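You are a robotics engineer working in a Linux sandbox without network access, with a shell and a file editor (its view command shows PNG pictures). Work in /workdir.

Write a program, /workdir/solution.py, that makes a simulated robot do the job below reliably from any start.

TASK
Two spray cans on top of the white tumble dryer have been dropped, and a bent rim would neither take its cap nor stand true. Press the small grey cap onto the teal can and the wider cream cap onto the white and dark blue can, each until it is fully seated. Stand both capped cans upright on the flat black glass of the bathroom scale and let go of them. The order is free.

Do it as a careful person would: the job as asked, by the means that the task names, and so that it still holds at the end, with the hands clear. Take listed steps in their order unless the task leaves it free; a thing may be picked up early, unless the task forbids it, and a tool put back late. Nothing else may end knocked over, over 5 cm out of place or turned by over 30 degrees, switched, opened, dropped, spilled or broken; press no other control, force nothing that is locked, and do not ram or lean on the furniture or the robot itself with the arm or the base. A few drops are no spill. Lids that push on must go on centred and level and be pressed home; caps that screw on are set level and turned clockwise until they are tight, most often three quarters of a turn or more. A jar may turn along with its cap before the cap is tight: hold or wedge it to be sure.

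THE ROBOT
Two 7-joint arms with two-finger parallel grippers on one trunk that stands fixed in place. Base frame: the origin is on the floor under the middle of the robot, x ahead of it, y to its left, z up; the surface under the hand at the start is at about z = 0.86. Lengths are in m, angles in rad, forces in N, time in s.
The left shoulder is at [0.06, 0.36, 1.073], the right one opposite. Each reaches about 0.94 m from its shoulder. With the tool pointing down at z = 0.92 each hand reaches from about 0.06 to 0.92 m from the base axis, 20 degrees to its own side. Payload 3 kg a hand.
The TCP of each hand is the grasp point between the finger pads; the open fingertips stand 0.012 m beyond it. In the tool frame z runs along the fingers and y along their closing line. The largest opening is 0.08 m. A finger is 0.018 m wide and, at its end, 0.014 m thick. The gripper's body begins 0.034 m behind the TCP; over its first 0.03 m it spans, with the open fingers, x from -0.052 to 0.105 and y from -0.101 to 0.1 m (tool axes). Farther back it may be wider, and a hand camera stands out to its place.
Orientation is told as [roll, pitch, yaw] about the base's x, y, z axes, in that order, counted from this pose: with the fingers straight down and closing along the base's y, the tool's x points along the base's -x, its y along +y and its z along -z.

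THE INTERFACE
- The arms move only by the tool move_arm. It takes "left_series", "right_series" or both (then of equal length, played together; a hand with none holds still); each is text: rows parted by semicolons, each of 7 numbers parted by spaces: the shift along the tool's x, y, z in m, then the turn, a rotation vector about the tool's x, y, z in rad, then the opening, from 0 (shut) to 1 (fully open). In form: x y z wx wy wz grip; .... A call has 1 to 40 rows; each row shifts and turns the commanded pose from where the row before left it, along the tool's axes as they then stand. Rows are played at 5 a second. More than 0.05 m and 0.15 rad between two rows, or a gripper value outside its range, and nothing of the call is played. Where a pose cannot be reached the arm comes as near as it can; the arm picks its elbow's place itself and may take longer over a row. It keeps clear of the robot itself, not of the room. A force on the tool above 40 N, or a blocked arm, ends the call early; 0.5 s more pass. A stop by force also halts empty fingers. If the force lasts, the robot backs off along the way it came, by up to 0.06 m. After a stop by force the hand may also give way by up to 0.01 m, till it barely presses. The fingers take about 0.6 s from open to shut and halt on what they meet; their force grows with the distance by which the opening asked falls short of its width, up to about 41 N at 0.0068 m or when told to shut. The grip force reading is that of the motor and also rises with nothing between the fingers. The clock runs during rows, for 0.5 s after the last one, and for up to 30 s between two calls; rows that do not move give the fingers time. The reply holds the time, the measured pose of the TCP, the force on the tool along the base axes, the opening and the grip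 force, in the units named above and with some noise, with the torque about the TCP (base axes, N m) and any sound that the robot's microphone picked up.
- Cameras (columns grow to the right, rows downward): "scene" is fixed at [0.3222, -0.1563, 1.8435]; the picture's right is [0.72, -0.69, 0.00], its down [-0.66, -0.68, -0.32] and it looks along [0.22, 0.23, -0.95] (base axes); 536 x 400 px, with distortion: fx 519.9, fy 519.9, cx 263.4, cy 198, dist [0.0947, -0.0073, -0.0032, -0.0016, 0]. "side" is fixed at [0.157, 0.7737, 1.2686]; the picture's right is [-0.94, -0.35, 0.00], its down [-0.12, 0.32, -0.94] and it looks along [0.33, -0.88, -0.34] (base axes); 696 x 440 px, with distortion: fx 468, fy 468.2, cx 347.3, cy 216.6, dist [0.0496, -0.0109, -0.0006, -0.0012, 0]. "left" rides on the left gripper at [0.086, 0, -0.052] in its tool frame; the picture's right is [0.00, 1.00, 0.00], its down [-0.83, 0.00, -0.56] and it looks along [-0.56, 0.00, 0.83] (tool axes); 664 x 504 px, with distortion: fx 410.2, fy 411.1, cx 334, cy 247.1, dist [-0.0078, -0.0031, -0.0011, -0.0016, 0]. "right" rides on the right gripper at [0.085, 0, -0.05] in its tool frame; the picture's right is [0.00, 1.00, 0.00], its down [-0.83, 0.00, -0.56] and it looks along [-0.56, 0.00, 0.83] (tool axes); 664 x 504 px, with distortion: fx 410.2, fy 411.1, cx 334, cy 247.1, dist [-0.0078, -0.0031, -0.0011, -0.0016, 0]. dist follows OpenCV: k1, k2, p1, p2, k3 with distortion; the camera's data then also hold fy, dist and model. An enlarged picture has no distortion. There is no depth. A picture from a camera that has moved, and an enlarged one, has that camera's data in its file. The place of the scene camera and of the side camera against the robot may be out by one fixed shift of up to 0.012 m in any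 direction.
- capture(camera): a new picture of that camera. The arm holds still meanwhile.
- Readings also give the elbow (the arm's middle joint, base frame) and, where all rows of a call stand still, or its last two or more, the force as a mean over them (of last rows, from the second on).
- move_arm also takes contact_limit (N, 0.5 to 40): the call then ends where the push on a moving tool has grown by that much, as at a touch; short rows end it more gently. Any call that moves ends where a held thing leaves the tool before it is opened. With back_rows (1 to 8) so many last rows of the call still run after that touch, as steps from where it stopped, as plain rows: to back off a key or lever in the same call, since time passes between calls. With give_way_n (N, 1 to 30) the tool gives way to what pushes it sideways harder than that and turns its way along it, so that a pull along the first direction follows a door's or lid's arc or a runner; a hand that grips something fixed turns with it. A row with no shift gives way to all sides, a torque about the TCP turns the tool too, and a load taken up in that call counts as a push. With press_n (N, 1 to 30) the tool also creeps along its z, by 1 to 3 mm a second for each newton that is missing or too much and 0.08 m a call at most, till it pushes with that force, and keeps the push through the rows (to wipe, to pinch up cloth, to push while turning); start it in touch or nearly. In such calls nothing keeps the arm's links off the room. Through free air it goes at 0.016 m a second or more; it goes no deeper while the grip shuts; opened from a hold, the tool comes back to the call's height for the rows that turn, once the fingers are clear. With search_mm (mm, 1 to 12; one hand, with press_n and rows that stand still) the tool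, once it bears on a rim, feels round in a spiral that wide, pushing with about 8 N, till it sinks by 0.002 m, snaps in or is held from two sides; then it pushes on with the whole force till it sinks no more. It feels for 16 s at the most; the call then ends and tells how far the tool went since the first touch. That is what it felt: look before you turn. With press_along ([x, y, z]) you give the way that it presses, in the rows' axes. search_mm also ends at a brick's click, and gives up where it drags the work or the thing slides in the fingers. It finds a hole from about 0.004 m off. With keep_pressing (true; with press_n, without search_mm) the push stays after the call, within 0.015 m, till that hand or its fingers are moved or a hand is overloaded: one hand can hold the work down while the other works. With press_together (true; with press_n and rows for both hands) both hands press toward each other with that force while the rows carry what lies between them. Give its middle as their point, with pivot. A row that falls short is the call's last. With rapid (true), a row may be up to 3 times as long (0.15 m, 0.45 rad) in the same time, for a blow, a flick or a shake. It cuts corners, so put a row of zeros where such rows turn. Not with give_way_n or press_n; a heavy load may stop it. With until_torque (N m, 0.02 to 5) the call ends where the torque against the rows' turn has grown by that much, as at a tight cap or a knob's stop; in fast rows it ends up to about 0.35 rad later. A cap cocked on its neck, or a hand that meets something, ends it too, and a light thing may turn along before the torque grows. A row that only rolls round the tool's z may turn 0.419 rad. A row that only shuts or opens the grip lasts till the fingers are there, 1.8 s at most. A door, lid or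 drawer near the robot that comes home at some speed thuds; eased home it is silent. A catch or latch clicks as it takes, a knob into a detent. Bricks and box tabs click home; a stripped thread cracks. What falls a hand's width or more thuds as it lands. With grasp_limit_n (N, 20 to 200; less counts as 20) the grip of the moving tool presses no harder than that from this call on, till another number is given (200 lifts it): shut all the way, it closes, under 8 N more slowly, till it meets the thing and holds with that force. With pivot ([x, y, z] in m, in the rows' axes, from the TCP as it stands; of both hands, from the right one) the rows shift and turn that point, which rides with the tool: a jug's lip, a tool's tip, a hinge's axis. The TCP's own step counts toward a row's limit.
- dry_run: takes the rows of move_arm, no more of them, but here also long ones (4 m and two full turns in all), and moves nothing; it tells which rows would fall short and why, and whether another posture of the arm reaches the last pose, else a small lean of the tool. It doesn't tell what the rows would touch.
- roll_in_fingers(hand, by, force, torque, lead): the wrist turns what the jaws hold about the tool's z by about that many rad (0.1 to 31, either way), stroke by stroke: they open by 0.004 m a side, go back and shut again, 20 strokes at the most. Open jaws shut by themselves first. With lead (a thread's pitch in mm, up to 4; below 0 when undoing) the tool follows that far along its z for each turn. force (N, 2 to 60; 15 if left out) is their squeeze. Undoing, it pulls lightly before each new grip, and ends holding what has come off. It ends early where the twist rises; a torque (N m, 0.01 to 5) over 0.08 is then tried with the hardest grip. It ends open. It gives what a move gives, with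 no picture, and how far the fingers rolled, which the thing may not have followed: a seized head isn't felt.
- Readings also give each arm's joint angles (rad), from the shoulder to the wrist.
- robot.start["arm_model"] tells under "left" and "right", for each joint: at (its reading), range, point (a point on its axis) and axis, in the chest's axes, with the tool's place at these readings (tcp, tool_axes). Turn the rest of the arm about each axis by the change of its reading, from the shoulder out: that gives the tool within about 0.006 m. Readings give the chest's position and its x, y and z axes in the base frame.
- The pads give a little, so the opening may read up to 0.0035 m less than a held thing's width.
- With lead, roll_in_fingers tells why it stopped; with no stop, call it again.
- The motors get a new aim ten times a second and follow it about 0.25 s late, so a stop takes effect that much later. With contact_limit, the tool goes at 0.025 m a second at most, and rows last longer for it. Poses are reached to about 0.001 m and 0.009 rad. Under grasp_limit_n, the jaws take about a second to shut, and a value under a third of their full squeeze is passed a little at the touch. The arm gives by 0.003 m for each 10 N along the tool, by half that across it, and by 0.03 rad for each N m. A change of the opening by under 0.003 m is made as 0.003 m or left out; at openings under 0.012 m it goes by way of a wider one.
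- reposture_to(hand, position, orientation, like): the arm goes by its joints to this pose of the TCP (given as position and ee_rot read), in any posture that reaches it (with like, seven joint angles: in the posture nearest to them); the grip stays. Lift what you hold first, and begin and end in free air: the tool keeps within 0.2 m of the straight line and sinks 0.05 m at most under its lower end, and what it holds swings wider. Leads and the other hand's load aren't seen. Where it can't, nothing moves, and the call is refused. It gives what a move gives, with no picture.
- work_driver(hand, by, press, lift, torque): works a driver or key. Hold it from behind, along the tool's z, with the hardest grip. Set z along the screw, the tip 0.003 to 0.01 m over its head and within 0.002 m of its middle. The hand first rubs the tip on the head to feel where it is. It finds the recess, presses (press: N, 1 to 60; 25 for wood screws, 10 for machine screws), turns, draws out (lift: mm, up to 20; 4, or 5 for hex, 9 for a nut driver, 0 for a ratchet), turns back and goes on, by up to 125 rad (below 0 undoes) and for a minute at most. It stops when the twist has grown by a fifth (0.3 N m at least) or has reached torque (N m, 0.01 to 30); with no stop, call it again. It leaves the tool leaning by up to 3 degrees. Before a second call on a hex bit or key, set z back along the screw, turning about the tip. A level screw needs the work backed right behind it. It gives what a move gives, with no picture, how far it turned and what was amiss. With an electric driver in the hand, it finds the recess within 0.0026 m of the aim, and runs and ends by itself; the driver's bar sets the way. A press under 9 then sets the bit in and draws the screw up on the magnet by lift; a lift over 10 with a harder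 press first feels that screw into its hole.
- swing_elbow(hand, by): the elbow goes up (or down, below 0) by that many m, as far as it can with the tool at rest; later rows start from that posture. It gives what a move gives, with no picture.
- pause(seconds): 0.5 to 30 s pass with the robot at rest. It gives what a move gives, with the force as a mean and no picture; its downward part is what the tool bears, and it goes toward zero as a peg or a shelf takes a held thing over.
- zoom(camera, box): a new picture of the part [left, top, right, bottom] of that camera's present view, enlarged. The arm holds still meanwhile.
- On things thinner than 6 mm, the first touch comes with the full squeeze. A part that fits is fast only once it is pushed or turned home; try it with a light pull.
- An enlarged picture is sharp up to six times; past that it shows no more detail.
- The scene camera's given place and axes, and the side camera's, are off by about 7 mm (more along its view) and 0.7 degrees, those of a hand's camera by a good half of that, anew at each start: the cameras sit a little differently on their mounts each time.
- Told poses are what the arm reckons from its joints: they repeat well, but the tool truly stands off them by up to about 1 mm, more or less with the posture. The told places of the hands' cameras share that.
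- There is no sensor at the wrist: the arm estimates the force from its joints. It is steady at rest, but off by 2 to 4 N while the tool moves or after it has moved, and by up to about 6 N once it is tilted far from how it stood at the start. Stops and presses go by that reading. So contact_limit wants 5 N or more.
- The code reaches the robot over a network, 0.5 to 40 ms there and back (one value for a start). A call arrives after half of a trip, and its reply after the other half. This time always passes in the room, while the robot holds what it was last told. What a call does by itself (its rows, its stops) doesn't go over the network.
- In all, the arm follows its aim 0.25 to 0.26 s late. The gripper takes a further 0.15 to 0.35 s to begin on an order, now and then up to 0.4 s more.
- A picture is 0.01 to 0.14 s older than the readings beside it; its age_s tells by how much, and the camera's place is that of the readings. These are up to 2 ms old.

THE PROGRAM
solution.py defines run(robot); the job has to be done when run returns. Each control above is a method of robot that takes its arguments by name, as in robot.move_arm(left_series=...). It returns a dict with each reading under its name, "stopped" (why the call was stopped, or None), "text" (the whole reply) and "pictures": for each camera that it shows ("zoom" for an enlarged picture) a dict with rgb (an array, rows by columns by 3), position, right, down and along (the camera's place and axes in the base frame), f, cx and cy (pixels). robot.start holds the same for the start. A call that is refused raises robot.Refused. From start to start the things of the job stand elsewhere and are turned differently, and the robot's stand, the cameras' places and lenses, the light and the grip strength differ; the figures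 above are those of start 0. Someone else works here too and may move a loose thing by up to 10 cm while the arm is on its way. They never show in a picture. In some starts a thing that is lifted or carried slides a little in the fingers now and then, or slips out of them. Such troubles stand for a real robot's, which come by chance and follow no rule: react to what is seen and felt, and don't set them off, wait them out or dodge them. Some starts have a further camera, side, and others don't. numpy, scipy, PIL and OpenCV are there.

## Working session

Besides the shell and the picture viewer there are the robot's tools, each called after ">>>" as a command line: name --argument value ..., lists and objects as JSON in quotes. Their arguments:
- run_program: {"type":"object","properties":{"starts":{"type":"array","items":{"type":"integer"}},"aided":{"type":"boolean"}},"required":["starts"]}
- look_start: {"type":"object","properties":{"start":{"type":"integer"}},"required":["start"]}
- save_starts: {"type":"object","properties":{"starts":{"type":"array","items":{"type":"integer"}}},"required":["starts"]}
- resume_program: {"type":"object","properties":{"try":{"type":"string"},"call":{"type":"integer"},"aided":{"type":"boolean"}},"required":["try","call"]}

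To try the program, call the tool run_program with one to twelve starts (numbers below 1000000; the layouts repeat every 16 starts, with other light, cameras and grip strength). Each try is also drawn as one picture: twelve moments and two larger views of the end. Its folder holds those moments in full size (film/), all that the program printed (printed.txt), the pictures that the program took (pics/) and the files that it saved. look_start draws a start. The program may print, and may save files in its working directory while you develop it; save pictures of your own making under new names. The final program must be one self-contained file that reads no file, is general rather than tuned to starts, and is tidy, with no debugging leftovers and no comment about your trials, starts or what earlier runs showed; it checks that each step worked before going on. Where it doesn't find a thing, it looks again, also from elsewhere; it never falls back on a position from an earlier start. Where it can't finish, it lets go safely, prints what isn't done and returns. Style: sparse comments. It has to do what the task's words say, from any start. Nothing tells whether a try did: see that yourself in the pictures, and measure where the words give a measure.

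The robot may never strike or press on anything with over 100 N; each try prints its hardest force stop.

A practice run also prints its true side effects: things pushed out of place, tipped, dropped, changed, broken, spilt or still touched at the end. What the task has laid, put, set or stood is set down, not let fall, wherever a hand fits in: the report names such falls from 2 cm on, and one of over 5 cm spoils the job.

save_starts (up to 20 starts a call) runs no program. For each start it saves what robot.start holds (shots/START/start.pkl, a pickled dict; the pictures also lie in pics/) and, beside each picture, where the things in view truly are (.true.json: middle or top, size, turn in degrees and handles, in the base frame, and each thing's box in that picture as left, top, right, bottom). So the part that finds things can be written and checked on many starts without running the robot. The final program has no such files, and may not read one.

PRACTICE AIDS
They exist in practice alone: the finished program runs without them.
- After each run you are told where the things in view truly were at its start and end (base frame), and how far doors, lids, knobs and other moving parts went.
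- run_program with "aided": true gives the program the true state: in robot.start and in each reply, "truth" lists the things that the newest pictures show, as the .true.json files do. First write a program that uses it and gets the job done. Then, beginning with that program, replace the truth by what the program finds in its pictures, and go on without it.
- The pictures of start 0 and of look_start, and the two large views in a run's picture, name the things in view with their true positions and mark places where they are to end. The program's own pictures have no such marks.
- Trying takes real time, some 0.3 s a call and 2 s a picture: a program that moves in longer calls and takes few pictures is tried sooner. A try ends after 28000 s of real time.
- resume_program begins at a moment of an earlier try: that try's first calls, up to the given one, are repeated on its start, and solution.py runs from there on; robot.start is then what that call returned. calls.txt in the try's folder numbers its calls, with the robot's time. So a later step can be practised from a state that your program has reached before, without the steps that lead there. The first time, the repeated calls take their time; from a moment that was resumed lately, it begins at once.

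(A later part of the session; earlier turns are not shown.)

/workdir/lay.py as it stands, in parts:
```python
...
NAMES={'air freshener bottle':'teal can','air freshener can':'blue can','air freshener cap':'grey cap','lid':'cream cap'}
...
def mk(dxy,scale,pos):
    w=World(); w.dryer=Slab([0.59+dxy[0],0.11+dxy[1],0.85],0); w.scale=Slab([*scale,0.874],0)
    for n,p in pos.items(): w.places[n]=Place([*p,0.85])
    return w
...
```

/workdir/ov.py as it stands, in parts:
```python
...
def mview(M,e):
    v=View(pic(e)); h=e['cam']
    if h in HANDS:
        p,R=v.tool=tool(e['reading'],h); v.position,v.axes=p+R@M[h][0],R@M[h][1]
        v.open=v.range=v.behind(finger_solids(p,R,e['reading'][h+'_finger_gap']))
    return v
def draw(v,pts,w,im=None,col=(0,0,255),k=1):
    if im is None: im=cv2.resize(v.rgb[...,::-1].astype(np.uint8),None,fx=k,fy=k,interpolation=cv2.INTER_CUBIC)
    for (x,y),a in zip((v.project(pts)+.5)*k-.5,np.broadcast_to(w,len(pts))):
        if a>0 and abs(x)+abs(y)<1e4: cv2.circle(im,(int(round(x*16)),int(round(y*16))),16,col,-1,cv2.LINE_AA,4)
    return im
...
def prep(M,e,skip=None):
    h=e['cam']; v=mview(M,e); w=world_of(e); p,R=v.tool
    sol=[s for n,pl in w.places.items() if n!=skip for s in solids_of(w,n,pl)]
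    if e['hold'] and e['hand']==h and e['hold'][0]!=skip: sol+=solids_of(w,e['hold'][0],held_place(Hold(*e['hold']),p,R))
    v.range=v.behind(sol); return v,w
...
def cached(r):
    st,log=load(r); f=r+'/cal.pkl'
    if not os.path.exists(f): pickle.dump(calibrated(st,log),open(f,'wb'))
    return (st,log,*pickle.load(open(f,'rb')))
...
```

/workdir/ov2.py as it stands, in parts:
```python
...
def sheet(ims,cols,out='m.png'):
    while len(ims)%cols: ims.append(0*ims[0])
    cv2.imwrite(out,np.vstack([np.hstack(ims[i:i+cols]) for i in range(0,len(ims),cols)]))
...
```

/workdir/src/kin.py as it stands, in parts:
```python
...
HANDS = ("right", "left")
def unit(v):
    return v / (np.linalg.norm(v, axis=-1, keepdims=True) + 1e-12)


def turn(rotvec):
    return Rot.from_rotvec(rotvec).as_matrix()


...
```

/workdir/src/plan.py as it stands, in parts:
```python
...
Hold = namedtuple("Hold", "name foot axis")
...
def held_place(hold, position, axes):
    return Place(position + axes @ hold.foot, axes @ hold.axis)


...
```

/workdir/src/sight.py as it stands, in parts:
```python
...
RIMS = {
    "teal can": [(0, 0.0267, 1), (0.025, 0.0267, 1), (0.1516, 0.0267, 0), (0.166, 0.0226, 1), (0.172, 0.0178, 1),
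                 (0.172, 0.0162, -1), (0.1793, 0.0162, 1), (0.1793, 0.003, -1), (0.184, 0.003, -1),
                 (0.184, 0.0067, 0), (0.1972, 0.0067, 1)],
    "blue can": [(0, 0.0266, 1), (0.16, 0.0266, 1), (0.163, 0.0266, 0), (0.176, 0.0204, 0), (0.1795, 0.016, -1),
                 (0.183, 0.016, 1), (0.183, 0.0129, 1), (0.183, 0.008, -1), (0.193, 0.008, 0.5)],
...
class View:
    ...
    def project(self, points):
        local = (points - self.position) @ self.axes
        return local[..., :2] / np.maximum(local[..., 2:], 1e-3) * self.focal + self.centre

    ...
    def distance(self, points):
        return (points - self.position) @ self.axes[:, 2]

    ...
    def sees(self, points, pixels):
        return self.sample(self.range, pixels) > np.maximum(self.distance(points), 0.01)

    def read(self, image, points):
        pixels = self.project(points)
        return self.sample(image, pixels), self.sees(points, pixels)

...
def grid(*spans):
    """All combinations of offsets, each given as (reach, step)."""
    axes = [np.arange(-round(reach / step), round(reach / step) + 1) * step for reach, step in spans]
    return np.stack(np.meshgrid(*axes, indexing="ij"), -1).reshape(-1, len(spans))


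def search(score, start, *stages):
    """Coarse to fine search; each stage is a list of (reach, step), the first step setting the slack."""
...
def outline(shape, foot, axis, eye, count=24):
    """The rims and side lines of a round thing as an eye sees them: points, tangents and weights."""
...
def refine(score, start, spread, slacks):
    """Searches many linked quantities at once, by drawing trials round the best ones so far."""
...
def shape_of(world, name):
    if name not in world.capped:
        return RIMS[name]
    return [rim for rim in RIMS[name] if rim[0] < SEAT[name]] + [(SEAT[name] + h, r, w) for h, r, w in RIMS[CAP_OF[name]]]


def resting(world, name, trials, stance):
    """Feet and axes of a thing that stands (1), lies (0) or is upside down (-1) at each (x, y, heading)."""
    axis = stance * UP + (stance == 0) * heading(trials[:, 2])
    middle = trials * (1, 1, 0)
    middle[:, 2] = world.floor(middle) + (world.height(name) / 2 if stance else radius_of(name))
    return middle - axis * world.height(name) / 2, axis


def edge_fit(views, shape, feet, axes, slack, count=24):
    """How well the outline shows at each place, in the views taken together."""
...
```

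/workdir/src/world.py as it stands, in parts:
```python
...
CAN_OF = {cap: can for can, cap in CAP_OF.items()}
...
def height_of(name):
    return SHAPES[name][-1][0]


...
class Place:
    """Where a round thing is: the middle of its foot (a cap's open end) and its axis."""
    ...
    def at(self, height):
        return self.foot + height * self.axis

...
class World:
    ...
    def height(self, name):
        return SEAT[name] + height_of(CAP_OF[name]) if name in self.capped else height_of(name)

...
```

View /workdir/m.png

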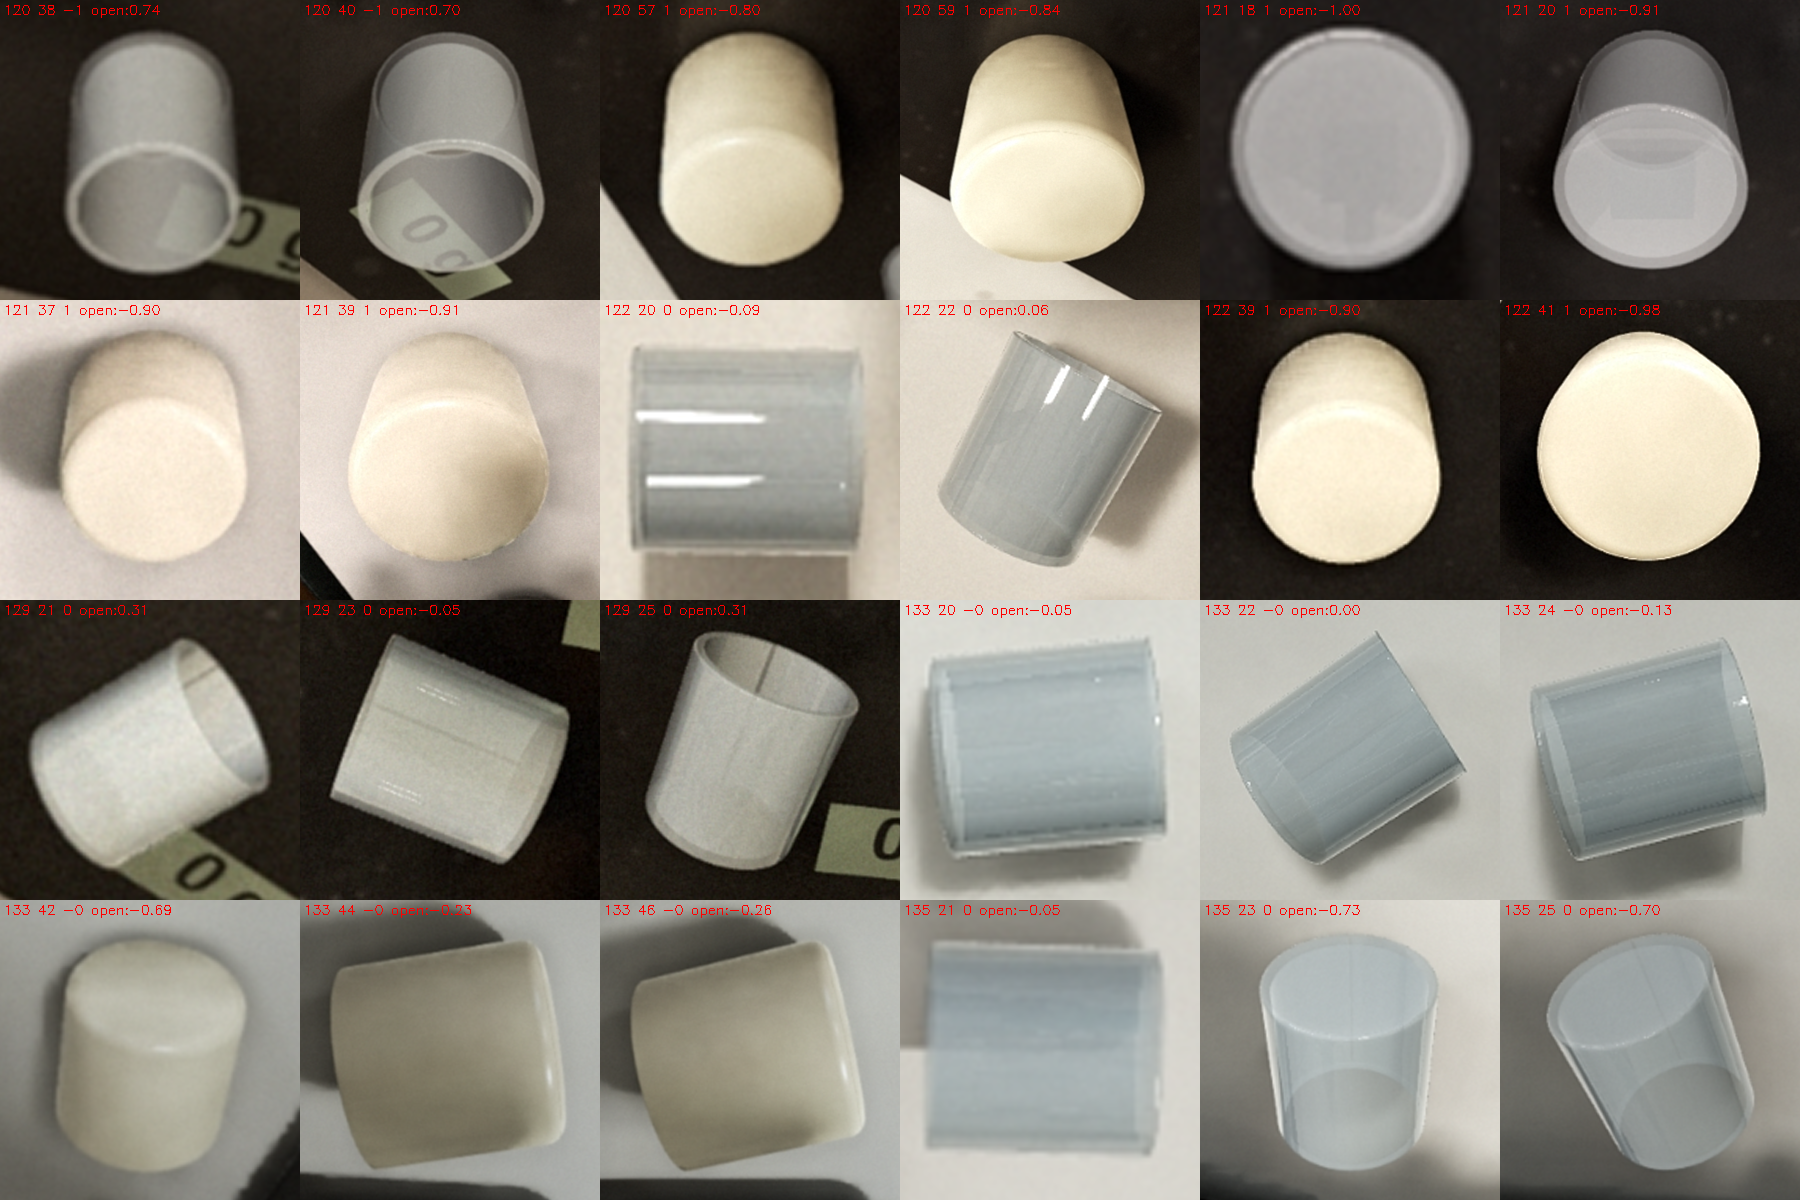

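```bash
cd /workdir && sed -i 's/0.59+dxy\[0\]/0.58+dxy[0]/' lay.py && (OMP_NUM_THREADS=1 python3 lay.py $(seq 0 15) > a.txt 2>&1 &) ; cat >> src/sight.py <<'E'


def fit_held(view, shape, hold, position, axes):
    """Where a thing sits in the fingers: it may have slid along its axis, and be a little aside or tipped."""
    across = np.cross((0, 1, 0), hold.axis)

    def posed(trials):
        tip = turn(trials[:, 2:] * (0, 1, 0))
        foot = hold.foot + trials[:, :1] * hold.axis + trials[:, 1:2] * across
        return (tip @ foot[..., None])[..., 0], tip @ hold.axis

    def score(trials, slack):
        feet, up = posed(trials)
        fit = edge_fit([view], shape, position + feet @ axes.T, up @ axes.T, slack)
        return fit - 2000 * trials[:, 1] ** 2 - 5 * trials[:, 2] ** 2

    best, _ = search(score, (-0.01, 0, 0), [(0.018, 0.0015), (0.003, 0.0015), (0.12, 0.06)])
    best, quality = refine(score, best, (0.001, 0.0008, 0.02), np.geomspace(0.0007, 0.0002, 5))
    foot, axis = posed(best[None])
    return hold._replace(foot=foot[0], axis=axis[0]), quality, best
E
cat > ev4.py <<'E'
from ov2 import *
import time
np.set_printoptions(precision=1,suppress=True,linewidth=200)
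INV={v:k for k,v in NAMES.items()}; ims=[]
for r in RUNS:
    st,log,M,u=cached(r); o=[]
    for e in log:
        if e['cam'] in HANDS and e['hold'] and e['tag'].startswith(('close','near')):
            hold=Hold(*e['hold']); n=hold.name; v=mview(M,e); p,R=v.tool; t=time.process_time()
            h2,q,b=fit_held(v,RIMS[n],hold,p,R); P=held_place(h2,p,R)
            tr=e['truth'][INV[n]]['centre'] if INV[n] in e['now'] else np.full(3,np.nan)
            o.append('%s%s %s q%.2f e%s|'%(n[0],e['tag'][0],b*(1000,1000,57),q,(P.at(height_of(n)/2)-tr)*1000))
            if e['tag'][0]=='c' and len(ims)<24:
                pts,_,w=outline(RIMS[n],P.foot,P.axis,v.position,36); ims.append(cv2.resize(draw(v,pts,w*v.sees(pts,v.project(pts))),(440,334),interpolation=cv2.INTER_AREA))
    print(r[-3:],*o,flush=True)
print(time.process_time()-t); sheet(ims,4)
E
OMP_NUM_THREADS=1 python3 ev4.py; cat a.txt
```

```text
100 gc [0.4 0.1 2. ] q0.15 e[-0.2  0.4  0.6]| gn [-12.3  -0.3   0.5] q0.25 e[ -0.1  -0.2 -12.9]| cc [-0.6  1.  -2.8] q0.18 e[ 1.3  0.4 -1. ]| cn [-0.1  0.1  0.1] q0.58 e[-0.1 -0.8  0. ]|
101 gc [-3.3  3.   0.8] q0.08 e[ 0.9  3.  -2.8]| gn [-0.6 -0.6 -1.4] q0.34 e[-0.2 -0.4 -0.5]| cc [-7.4 -0.1 -2.9] q0.30 e[-0.4  0.5 -7.3]| cn [-0.8 -0.  -1.2] q0.61 e[ 0.6  0.1 -0.9]|
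102 cc [-8.1  2.7 -0.8] q0.41 e[-2.1  1.1 -8.7]| cn [-0.3  0.3  0.2] q0.51 e[ 0.7  0.4 -1.1]| gc [-2.5  3.4 -2.5] q0.17 e[ 2.1 -2.9 -2.1]| gn [ 0.6 -1.3 -0.3] q0.54 e[-0.4  0.9  0.6]|
103 cc [-10.3   6.3  -1. ] q0.24 e[  5.   -4.  -10.5]| cn [-0.2  0.2  0.8] q0.55 e[-0.8 -0.3 -0.5]| gc [-12.3   5.2   1.5] q0.21 e[ 2.   3.2 -4. ]| gn [-7.8 -0.5 -0.4] q0.38 e[-1.1 -0.9  0.4]|
t96 cc [-9.2  2.7 -0.8] q0.39 e[-1.4  1.2 -9.1]| cn [-0.7 -0.4 -0.2] q0.52 e[ 1.1 -0.5 -0.1]| gc [-2.7  2.5  0.3] q0.17 e[ 1.6  2.1 -2.6]| gn [-0.4 -0.5 -0.9] q0.39 e[-0.2 -1.  -0.5]|
t97 gc [-7.1  5.8  2.5] q0.18 e[ 2.8 -3.1 -7.4]| gn [ 0.1  0.2 -0.1] q0.43 e[-0.8  0.7  0.5]| cc [-5.3  6.  -2.8] q0.27 e[ 3.3 -5.1 -5. ]| cn [ 0.6 -0.3  0.3] q0.61 e[-0.5  0.6  0.6]|
t98 gc [-4.6  4.8  1.8] q0.25 e[ 2.7  3.5 -4.6]| gn [-0.7  0.  -0.4] q0.30 e[-0.4 -0.2 -0.6]| cc [-5.3  4.7 -1.6] q0.37 e[ 3.8 -3.2 -5.7]| cn [-0.3 -0.3  0.6] q0.58 e[-0.4  0.2  0. ]|
t99 cc [-9.8  2.4  1.4] q0.28 e[ -1.8   0.8 -10. ]| cn [-0.6 -0.7 -0.8] q0.44 e[-0.  -1.1 -0.6]| gc [-2.3  2.1  0.2] q0.17 e[ 1.1  1.7 -2.3]| gn [-0.7  0.  -0.8] q0.32 e[ 0.3  0.1 -0.8]|
104 cc [-9.4  7.7 -0.2] q0.23 e[ 6.9  3.1 -9.1]| cn [-0.1  0.2  0.1] q0.65 e[0.1 0.1 0.3]| gc [-7.7  1.2 -0.4] q0.12 e[ 1.   0.7 -1. ]| gn [-1.6  1.2 -0.1] q0.36 e[ 0.5  0.9 -1.6]|
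105 gc [-1.   1.1  1.9] q0.18 e[ 0.5 -0.8 -1.1]| gn [-0.4 -0.1  1.2] q0.46 e[-0.1 -0.5 -0.5]| cc [-7.6  2.4 -0.4] q0.36 e[ 1.7 -2.2 -7.1]| cn [ 1.3 -1.   0.5] q0.59 e[-0.8  0.7  0.9]|
106 cc [-8.7  1.8 -0.5] q0.39 e[-1.4  0.2 -8.9]| cn [-0.7 -1.3 -0.5] q0.43 e[ 0.8 -0.3 -0.9]|
107 gc [-4.3  5.2  2.4] q0.22 e[ 3.2  3.4 -4.1]| gn [ 0.5 -0.2  0.2] q0.35 e[-0.7 -0.5  0.9]| cc [-7.7  3.8  1. ] q0.27 e[-0.6  2.3 -7.7]| cn [-5.9  1.4  1.1] q0.25 e[-1.5  0.7 -6.1]|
108 cc [-9.3  5.7 -2.2] q0.38 e[ 4.6  3.8 -9.5]| cn [0.  0.1 0.2] q0.68 e[-0.9 -0.1 -0.1]| gc [-9.3  5.2  2.8] q0.28 e[ 2.6 -3.6 -9.6]| gn [-0.2  0.2 -0.5] q0.42 e[ 0.2  0.1 -0.7]|
109 cc [-5.1  5.4 -4.9] q0.25 e[ 3.7 -4.7 -4.8]| cn [0.2 0.1 0.6] q0.61 e[-0.4  0.1 -0. ]| gc [-0.4  0.6 -1.1] q0.18 e[ 0.6  0.8 -0.4]| gn [ 0.  -0.3 -1.2] q0.39 e[ 0.4 -0.1 -0.3]|
110 gc [-9.4  3.7  2.1] q0.37 e[ 2.5 -2.7 -9.7]| gn [-0.7 -1.  -0.3] q0.44 e[-0.2  0.6 -0.7]| cc [-5.3  5.3 -0.4] q0.38 e[ 4.9  2.8 -5.6]| cn [-0.9 -0.4 -0.5] q0.46 e[ 0.5  0.5 -0.5]|
111 gc [ 0.7 -0.2  0.4] q0.17 e[-1.3 -0.8  0.9]| gn [0.4 0.1 0.5] q0.37 e[-1.3 -0.5  0.3]| cc [-10.6  -0.5  -0.6] q0.33 e[-0.2  1.2 -8.9]| cn [ 0.3 -1.1 -0.1] q0.38 e[0.7 0.6 0.8]|
0.11951848300000023
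0 OK 5s ccap^ r -35 y1.4>2.4 c4.2 | bcan> r -35 y2.4>2.4 c2.7 | gcap^ r 0 y1.1>1.2 c0.6 | tcan> l 0 y-0.7>-0.7 c0.4
1 OK 4s gcap^ l -15 y-1.6>-0.7 c3.4 | tcan> l 0 y-0.4>-0.2 c1.6 | ccap^ l 15 y-1.0>-1.2 c1.0 | bcan> r 0 y0.4>0.5 c0.6
```

View /workdir/m.png

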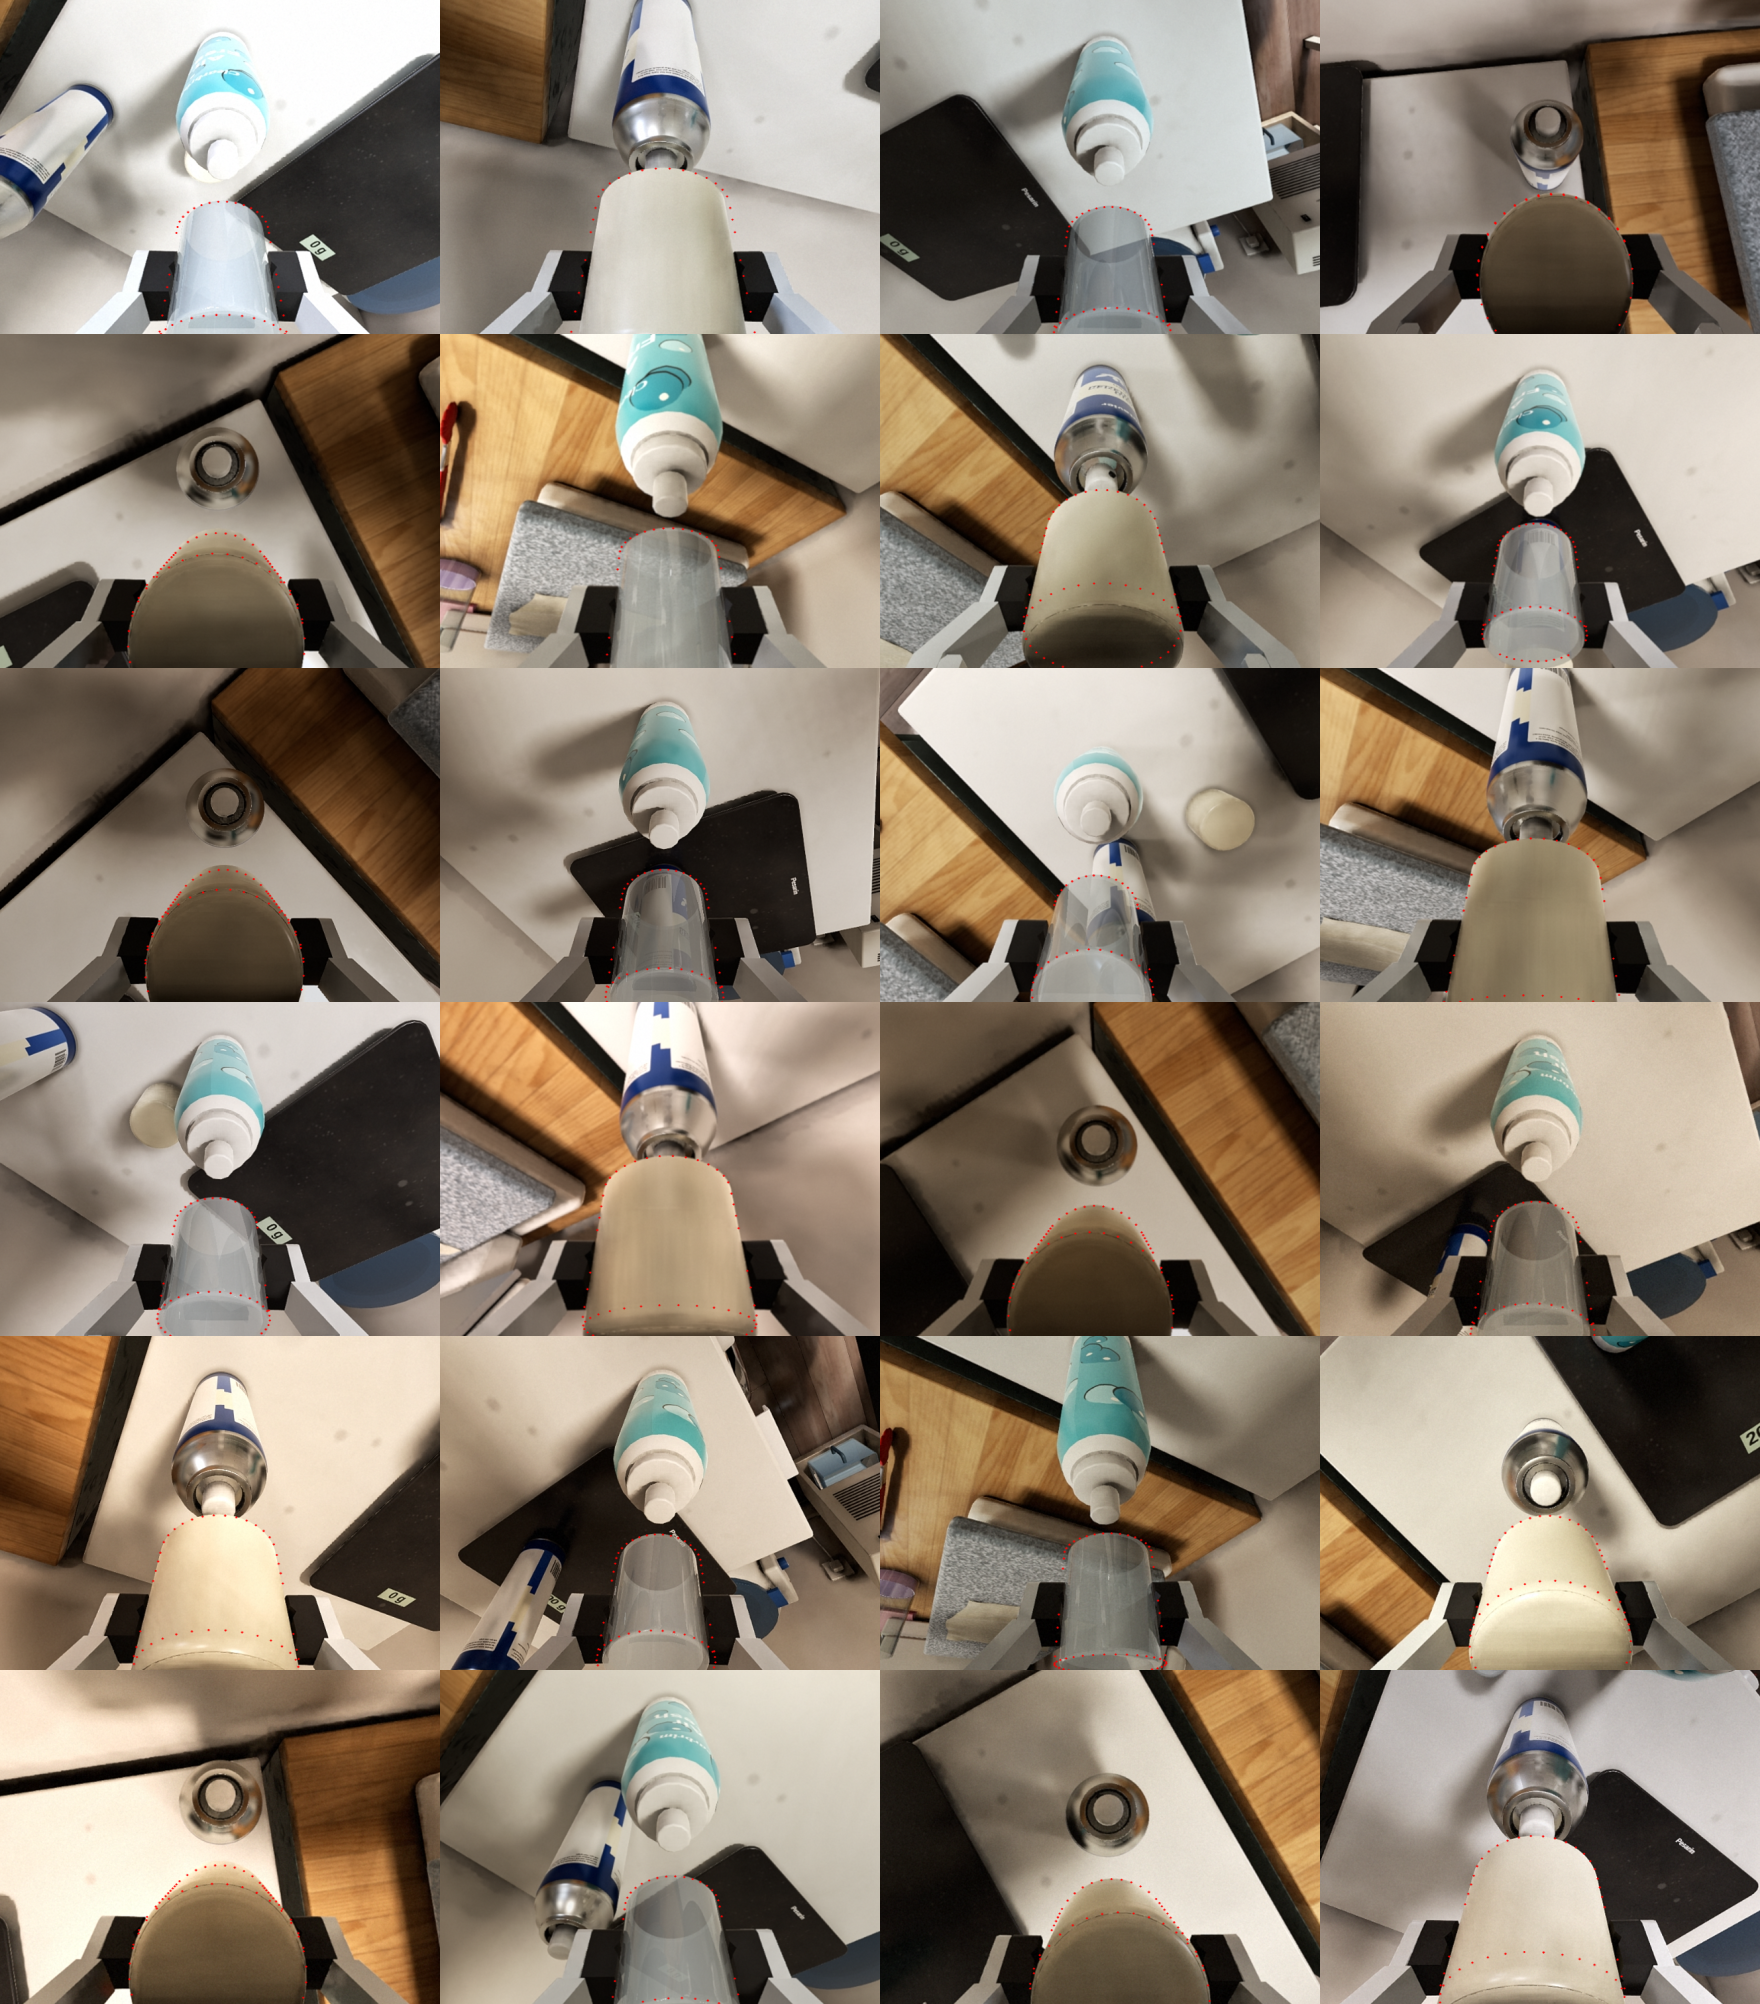

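```bash
cd /workdir && cat > v4.py <<'E'
from ov2 import *
ims=[]
for r in (RUNS[1],RUNS[5]):
    st,log,M,u=cached(r); o=[]
    for e in log:
        if e['cam'] in HANDS and e['hold'] and e['tag'].startswith(('close','near')):
            hold=Hold(*e['hold']); n=hold.name; v=mview(M,e); p,R=v.tool; P=held_place(hold,p,R)
            print(e['tag'],hold.foot.round(4),e['pic']['f'],e['pic']['age_s'] if 'age_s' in e['pic'] else '',e['reading'][e['cam']+'_finger_gap'],edge_fit([v],RIMS[n],P.foot,P.axis,.0003),np.degrees(Rot.from_matrix(R.T@v.axes).as_rotvec()))
            pts,_,w=outline(RIMS[n],P.foot,P.axis,v.position,36); ims.append(draw(v,pts,w*v.sees(pts,v.project(pts)))[200:,100:560])
sheet(ims,4)
E
OMP_NUM_THREADS=1 python3 v4.py; cat a.txt
```

```text
close teal can [0.0002 0.     0.0247] 410.2 0.041 0.0335 0.14165268627995234 [-26.7383605  -26.68758259  87.06764076]
near teal can [0.0002 0.     0.0247] 410.2 0.019 0.0374 0.2708400862679036 [-26.7383605  -26.68758259  87.06764076]
close blue can [-0.0271  0.      0.0279] 410.2 0.018 0.0513 0.04760357061376514 [-26.95984329 -26.99775431  87.13518834]
near blue can [-0.0271  0.      0.0279] 410.2 0.037 0.0561 0.5568330009920865 [-26.95984329 -26.99775431  87.13518834]
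close teal can [-0.0059  0.      0.025 ] 410.2 0.029 0.0333 0.06444105303994396 [-26.32018826 -27.02066162  86.76717931]
near teal can [-0.0059  0.      0.025 ] 410.2 0.046 0.0371 0.40973165965264957 [-26.32018826 -27.02066162  86.76717931]
close blue can [0.0074 0.     0.0303] 410.2 0.023 0.0515 0.021411156222698135 [-26.32018826 -27.02066162  86.76717931]
near blue can [0.0074 0.     0.0303] 410.2 0.039 0.0561 0.5652152519295819 [-26.32018826 -27.02066162  86.76717931]
0 OK 5s ccap^ r -35 y1.4>2.4 c4.2 | bcan> r -35 y2.4>2.4 c2.7 | gcap^ r 0 y1.1>1.2 c0.6 | tcan> l 0 y-0.7>-0.7 c0.4
1 OK 4s gcap^ l -15 y-1.6>-0.7 c3.4 | tcan> l 0 y-0.4>-0.2 c1.6 | ccap^ l 15 y-1.0>-1.2 c1.0 | bcan> r 0 y0.4>0.5 c0.6
2 OK 5s gcap^ r 0 y1.1>0.9 c2.0 | tcan> l 0 y-0.6>-0.2 c1.8 | ccap^ l 15 y-0.8>-0.6 c1.3 | bcan> l 15 y-0.6>-0.4 c0.9
3 OK 4s ccap^ l -35 y-3.8>-3.7 c4.4 | bcan> l -25 y-3.7>-3.4 c2.6 | gcap^ r 0 y1.1>1.0 c1.0 | tcan> l 15 y-0.6>-0.2 c0.8
4 OK 4s gcap^ r 0 y1.0>0.8 c2.0 | tcan> l 0 y-0.6>-0.7 c1.8 | ccap^ r 15 y0.0>0.3 c1.3 | bcan> r 15 y0.6>0.7 c0.9
5 OK 4s gcap^ l 0 y-1.1>-1.0 c4.8 | tcan> l 15 y-0.2>-0.1 c4.5 | ccap^ l -45 y-3.3>-3.2 c3.8 | bcan> r -25 y3.4>3.3 c1.6
6 OK 4s ccap^ r -35 y2.6>2.7 c4.8 | bcan> r -35 y2.9>3.0 c3.2 | gcap^ l 15 y-0.9>-1.1 c1.2 | tcan> r 0 y0.4>0.5 c0.6
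```

View /workdir/m.png

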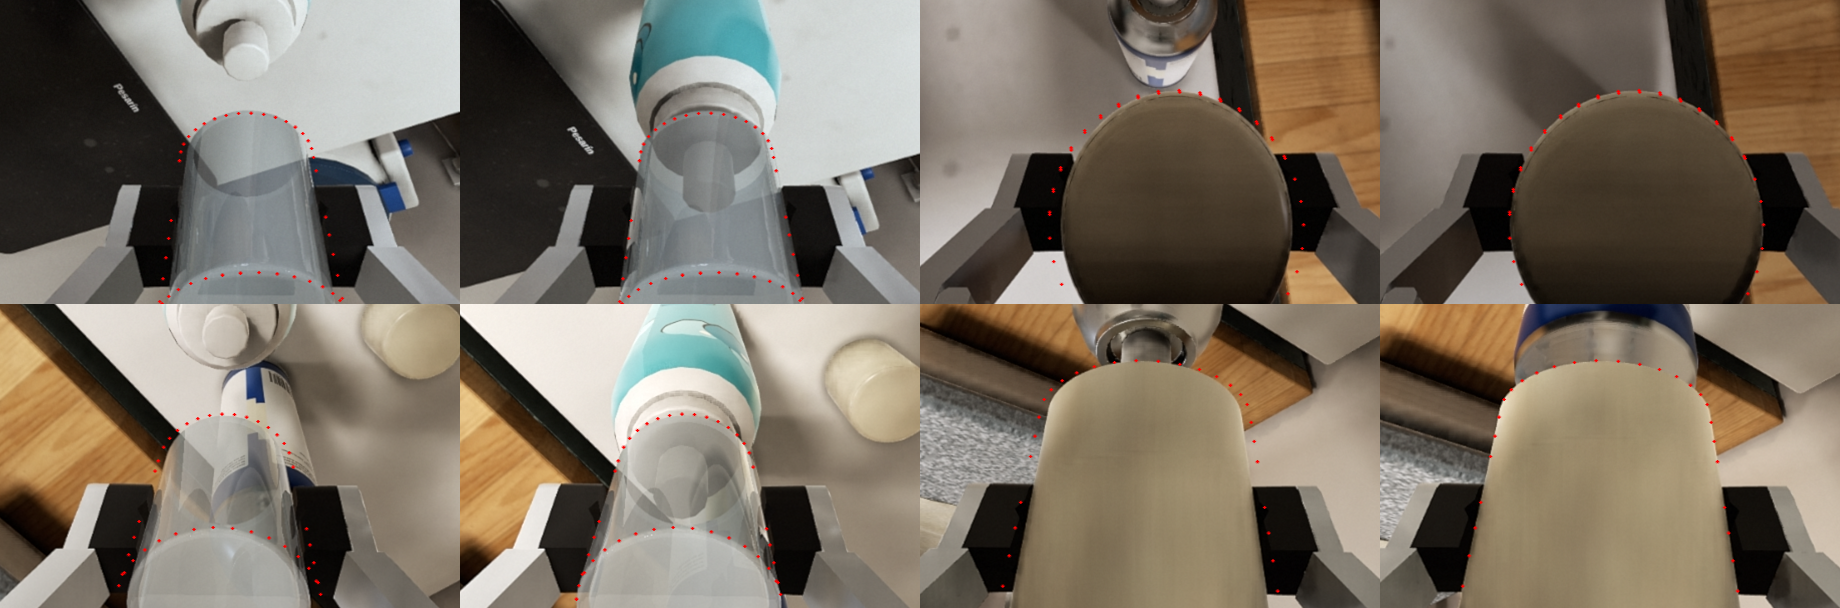

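```bash
cd /workdir && python3 - <<'E'
s=open('src/sight.py').read()
old=s[s.index('def fit_held('):]
s=s.replace(old,'''def fit_held(view, shape, hold, position, axes, squeeze):
    """Where a thing sits in the fingers: it may have slid along its axis, and be a little aside or tipped."""
    view, across, oval = copy.copy(view), np.cross((0, 1, 0), hold.axis), np.array([1, squeeze, 1])
    view.position, view.axes = (view.position - position) @ axes / oval, oval[:, None] * axes.T @ view.axes

    def posed(trials):
        tip = turn(trials[:, 2:] * (0, 1, 0))
        foot = hold.foot + trials[:, :1] * hold.axis + trials[:, 1:2] * across
        return (tip @ foot[..., None])[..., 0], tip @ hold.axis

    def score(trials, slack):
        return edge_fit([view], shape, *posed(trials), slack) - (trials ** 2) @ (150, 8000, 10)

    best, _ = search(score, (-0.01, 0, 0), [(0.018, 0.001), (0.002, 0.001), (0.1, 0.05)])
    best, quality = refine(score, best, (0.001, 0.0008, 0.02), np.geomspace(0.0007, 0.0002, 5))
    foot, axis = posed(best[None])
    return hold._replace(foot=foot[0], axis=axis[0]), quality, best
''')
open('src/sight.py','w').write(s)
E
cat > ev5.py <<'E'
from ov2 import *
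for r in RUNS[::2]:
    st,log,M,u=cached(r); o=[]
    for e in log:
        if e['cam'] in HANDS and e['hold'] and e['tag'].startswith(('close','near')):
            hold=Hold(*e['hold']); n=hold.name; v=mview(M,e); p,R=v.tool; gap=e['reading'][e['cam']+'_finger_gap']; r0=RIMS[n][0][1]
            S=np.arange(.86,1.03,.01); Q=[]
            for s in S:
                w=copy.copy(v); ov=np.array([1,s,1]); w.position,w.axes=(v.position-p)@R/ov,ov[:,None]*R.T@v.axes
                Q.append(edge_fit([w],RIMS[n],hold.foot+grid((.001,.0005),(0,1),(.001,.0005)),hold.axis,.0003).max())
            o.append('%s%s gap %.1f width %.1f q%.2f|'%(n[0],e['tag'][0],gap*1000,S[np.argmax(Q)]*2000*r0,max(Q)))
    print(r[-3:],*o,flush=True)
E
OMP_NUM_THREADS=1 python3 ev5.py; tail -9 a.txt
```

```text
100 gc gap 33.1 width 33.1 q0.40| gn gap 37.4 width 37.6 q0.33| cc gap 51.7 width 51.2 q0.57| cn gap 57.1 width 56.2 q0.60|
102 cc gap 50.7 width 50.6 q0.39| cn gap 55.9 width 56.2 q0.53| gc gap 33.7 width 34.2 q0.47| gn gap 37.9 width 38.0 q0.53|
t96 cc gap 50.5 width 50.6 q0.46| cn gap 55.9 width 55.6 q0.51| gc gap 32.9 width 33.5 q0.52| gn gap 37.0 width 38.0 q0.40|
t98 gc gap 34.4 width 35.0 q0.43| gn gap 37.2 width 37.2 q0.31| cc gap 52.9 width 51.7 q0.52| cn gap 56.9 width 55.6 q0.55|
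104 cc gap 50.5 width 50.0 q0.58| cn gap 55.8 width 55.6 q0.63| gc gap 33.0 width 33.8 q0.19| gn gap 37.0 width 37.2 q0.37|
106 cc gap 51.0 width 50.0 q0.38| cn gap 56.7 width 55.0 q0.42|
108 cc gap 51.5 width 50.6 q0.57| cn gap 56.8 width 55.0 q0.65| gc gap 33.7 width 33.8 q0.44| gn gap 38.0 width 37.6 q0.42|
110 gc gap 33.9 width 33.8 q0.50| gn gap 37.7 width 38.0 q0.44| cc gap 52.6 width 52.3 q0.52| cn gap 57.0 width 56.7 q0.50|
7 OK 4s ccap^ l 0 y-0.4>-0.4 c1.4 | bcan> l 0 y-0.4>-0.3 c1.3 | gcap^ l 0 y-1.1>-1.1 c0.7 | tcan> l 0 y-0.5>-0.4 c0.5
8 OK 4s ccap^ r 0 y0.6>0.5 c1.3 | bcan> l 0 y-0.5>-0.5 c1.2 | gcap^ l 0 y-1.1>-1.1 c0.6 | tcan> l 0 y-0.6>-0.6 c0.3
9 OK 4s gcap^ l 15 y-0.9>-1.1 c2.3 | tcan> l 0 y-0.8>-0.7 c1.4 | ccap^ l -15 y-0.8>-0.6 c0.8 | bcan> l 0 y-0.6>-0.6 c0.3
10 OK 3s ccap^ l -35 y-1.5>-3.2 c4.5 | bcan> r -35 y3.0>3.2 c2.8 | gcap^ l 0 y-1.2>-1.1 c0.6 | tcan> l 0 y-0.5>-0.5 c0.3
11 OK 3s gcap^ r 0 y1.2>0.8 c5.3 | tcan> l 15 y-0.6>-0.0 c5.0 | ccap^ l -35 y-3.8>-3.7 c3.9 | bcan> l 15 y-0.5>-0.3 c0.7
12 OK 4s ccap^ r 0 y0.7>0.6 c2.9 | bcan> l 0 y-0.8>-0.7 c2.8 | gcap^ l -25 y-1.4>-0.9 c2.3 | tcan> l 0 y-0.9>-0.8 c0.5
13 OK 3s ccap^ l 15 y-1.0>-0.9 c3.1 | bcan> l 0 y-0.4>-0.3 c1.5 | gcap^ r 0 y1.5>1.2 c1.0 | tcan> l 0 y-0.7>-0.5 c0.7
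14 OK 4s gcap^ l -25 y-1.9>-0.8 c4.2 | tcan> l 0 y-0.8>-0.7 c1.8 | ccap^ r 15 y0.4>0.4 c1.3 | bcan> r 15 y0.7>0.6 c1.0
15 OK 3s gcap^ r 0 y1.2>0.4 c4.5 | tcan> l 15 y-0.6>-0.0 c4.1 | ccap^ l -45 y-3.3>-1.9 c3.1 | bcan> l 15 y-0.6>-0.3 c0.7
```

```bash
cd /workdir && cat >> src/sight.py <<'E'


def fit_near(views, world, name, place, reach, lowest=0):
    """The best place of a resting thing within reach of the given one, judged by its part above that height."""
    stance = 0 if place.lying else np.sign(place.axis[2])
    shape = shape_of(world, name)
    if lowest:
        shape = [(lowest, shape[0][1], -1)] + [rim for rim in shape if rim[0] > lowest]
    middle = place.at(world.height(name) / 2)
    turning = [(0.24, 0.08), (0.06, 0.03), (0.02, 0.02)] if stance == 0 else [(0, 1)] * 3
    finest = min(view.distance(middle) for view in views) < 0.3
    steps = [(reach, 0.002), (0.0018, 0.0006), (0.0004, 0.0002)][:2 + finest]
    best, fit = search(lambda trials, slack: edge_fit(views, shape, *resting(world, name, trials, stance), slack),
                       (*middle[:2], np.arctan2(place.axis[1], place.axis[0])),
                       *[[step, step, turned] for step, turned in zip(steps, turning)])
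    feet, axes = resting(world, name, best[None], stance)
    return Place(feet[0], axes[0]), fit
E
cat > ev4.py <<'E'
from ov2 import *
import time
np.set_printoptions(precision=1,suppress=True,linewidth=200)
INV={v:k for k,v in NAMES.items()}; A=[]
for r in RUNS:
    st,log,M,u=cached(r); o=[]
    for e in log:
        if e['cam'] in HANDS and e['hold'] and e['tag'].startswith('close'):
            hold=Hold(*e['hold']); n=hold.name; can=CAN_OF[n]; v,w=prep(M,e,n); v.range=v.open; p,R=v.tool; t=time.process_time(); gap=e['reading'][e['cam']+'_finger_gap']
            h2,q,b=fit_held(v,RIMS[n],hold,p,R,min(1,gap/2/RIMS[n][0][1])); P=held_place(h2,p,R)
            tr=e['truth'][INV[n]]['centre'] if INV[n] in e['now'] else np.full(3,np.nan); e1=(P.at(height_of(n)/2)-tr)*1000
            v,w=prep(M,e,can); C,q2=fit_near([v],w,can,Place(w.places[can].foot+(.003,-.004,0)),.01,.13); e2=(C.foot-w.places[can].foot)[:2]*1000
            ah=-unit(R[:2,0]); d=e1[:2]-e2; A.append((n=='grey cap',d@ah,d@[-ah[1],ah[0]],e2@ah,e2@[-ah[1],ah[0]]))
            o.append('%s%s %s q%.2f e%s can%s q%.2f rel %.1f|'%(n[0],e['cam'][0],b*(1000,1000,57),q,e1,e2,q2,np.linalg.norm(d)))
    print(r[-3:],*o,flush=True)
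print(time.process_time()-t); A=np.array(A)
for k in (0,1): print(k,np.nanmean(A[A[:,0]==k,1:],0).round(2).tolist(),np.nanstd(A[A[:,0]==k,1:],0).round(2).tolist())
E
OMP_NUM_THREADS=1 python3 ev4.py
```

```text
100 gr [ 1.2 -1.1  1.4] q0.43 e[-1.  -0.4  1.4] can[ 0.2 -0.4] q0.42 rel 1.2| cr [-1.2  1.6  0.1] q0.54 e[ 1.5  0.4 -1.6] can[-0.2 -0.2] q0.34 rel 1.8|
101 gr [-0.3 -0.9 -1.6] q0.38 e[-0.7 -0.2  0.2] can[-0.2  0.4] q0.50 rel 0.8| cl [-1.5  0.2 -2.3] q0.46 e[-0.3  0.4 -1.4] can[0. 0.] q0.41 rel 0.5|
102 cr [-1.1 -0.1 -0.7] q0.39 e[ 0.5 -0.2 -1.7] can[0.2 0.6] q0.50 rel 0.9| gl [-0.2 -0.1 -0.1] q0.47 e[0.2 0.4 0.1] can[0.2 0.2] q0.42 rel 0.2|
103 cl [-1.2  1.3  1.2] q0.43 e[ 0.7 -0.6 -1.6] can[-0.2  0.2] q0.33 rel 1.2| gr [-7.5 -0.6 -1.2] q0.45 e[-0.9 -1.   1. ] can[-0.2  0.4] q0.46 rel 1.6|
t96 cr [-1.3 -0.4 -0.6] q0.43 e[ 0.9 -1.  -1.3] can[ 0.2 -0.2] q0.50 rel 1.1| gr [-0.1 -0.8 -1.3] q0.49 e[ 0.5 -0.8  0. ] can[ 0.2 -0.6] q0.58 rel 0.3|
t97 gl [ 1.  -0.3 -0.7] q0.50 e[-1.3  0.4  0.9] can[-0.4 -0.6] q0.41 rel 1.3| cl [-0.4  0.7  0.1] q0.52 e[-0.2 -0.4 -0.4] can[ 0.  -0.6] q0.34 rel 0.3|
t98 gr [-0.1 -0.5 -1.2] q0.39 e[-0.5 -0.3  0.1] can[-0.2  0.6] q0.59 rel 0.9| cl [-0.8  0.7  1.3] q0.45 e[ 0.3 -0.6 -1.3] can[-0.2  0.6] q0.29 rel 1.2|
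t99 cl [-1.4 -0.2 -0.5] q0.42 e[-0.1 -0.4 -1.5] can[-0.4  0.4] q0.53 rel 0.8| gr [-0.3 -0.4 -1. ] q0.35 e[-0.3 -0.3 -0.3] can[0. 0.] q0.51 rel 0.4|
104 cr [-0.3  0.4  0.2] q0.62 e[ 0.4 -0.2 -0.1] can[0. 0.] q0.39 rel 0.4| gr [-5.9 -1.3 -1.8] q0.50 e[-0.3 -1.2  0.7] can[ 0.  -0.2] q0.55 rel 1.1|
105 gl [-0.6  0.4  1.3] q0.48 e[ 0.2 -0.3 -0.7] can[-0.2  0.2] q0.49 rel 0.6| cl [-2.9 -0.  -1.2] q0.52 e[-0.2 -0.8 -2.4] can[-0.4  0. ] q0.40 rel 0.8|
106 cr [-1.5 -0.1  1. ] q0.40 e[ 0.8 -0.2 -1.6] can[ 1.  -0.2] q0.48 rel 0.2|
107 gr [ 1.  -1.  -0.2] q0.44 e[-0.7 -1.   1.4] can[0.  0.4] q0.51 rel 1.5| cl [-0.8  1.9  0.3] q0.46 e[ 0.7  1.6 -0.7] can[0.  2.2] q0.63 rel 1.0|
108 cr [-1.2  1.4  1.2] q0.61 e[ 0.6  0.8 -1.7] can[-0.4  0. ] q0.40 rel 1.3| gl [-0.7  0.4 -0.3] q0.45 e[ 0.  -0.3 -0.7] can[-0.2 -0.2] q0.40 rel 0.3|
109 cl [0.1 0.3 0.5] q0.60 e[-0.   0.1 -0.1] can[ 0.2 -0.4] q0.30 rel 0.6| gr [ 0.1 -0.5 -1.3] q0.43 e[ 0.2 -0.3  0.1] can[-0.4  0.2] q0.47 rel 0.8|
110 gl [-1.  -0.8 -0.2] q0.52 e[-0.3  0.1 -1.3] can[-0.4 -0.4] q0.44 rel 0.5| cr [-1.7  1.   0.3] q0.52 e[ 0.9  0.9 -2.1] can[-0.4 -0.2] q0.32 rel 1.7|
111 gr [ 1.9 -1.2  1.6] q0.47 e[-2.2 -1.2  2.2] can[0. 0.] q0.46 rel 2.6| cl [-2.7 -0.1 -1.4] q0.45 e[-0.3  0.7 -1. ] can[0.  0.4] q0.37 rel 0.5|
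0.277221527
0 [0.25, -0.03, -0.07, -0.18] [0.91, 0.36, 0.49, 0.5]
1 [-0.72, -0.03, 0.01, -0.02] [0.78, 0.37, 0.21, 0.38]
```

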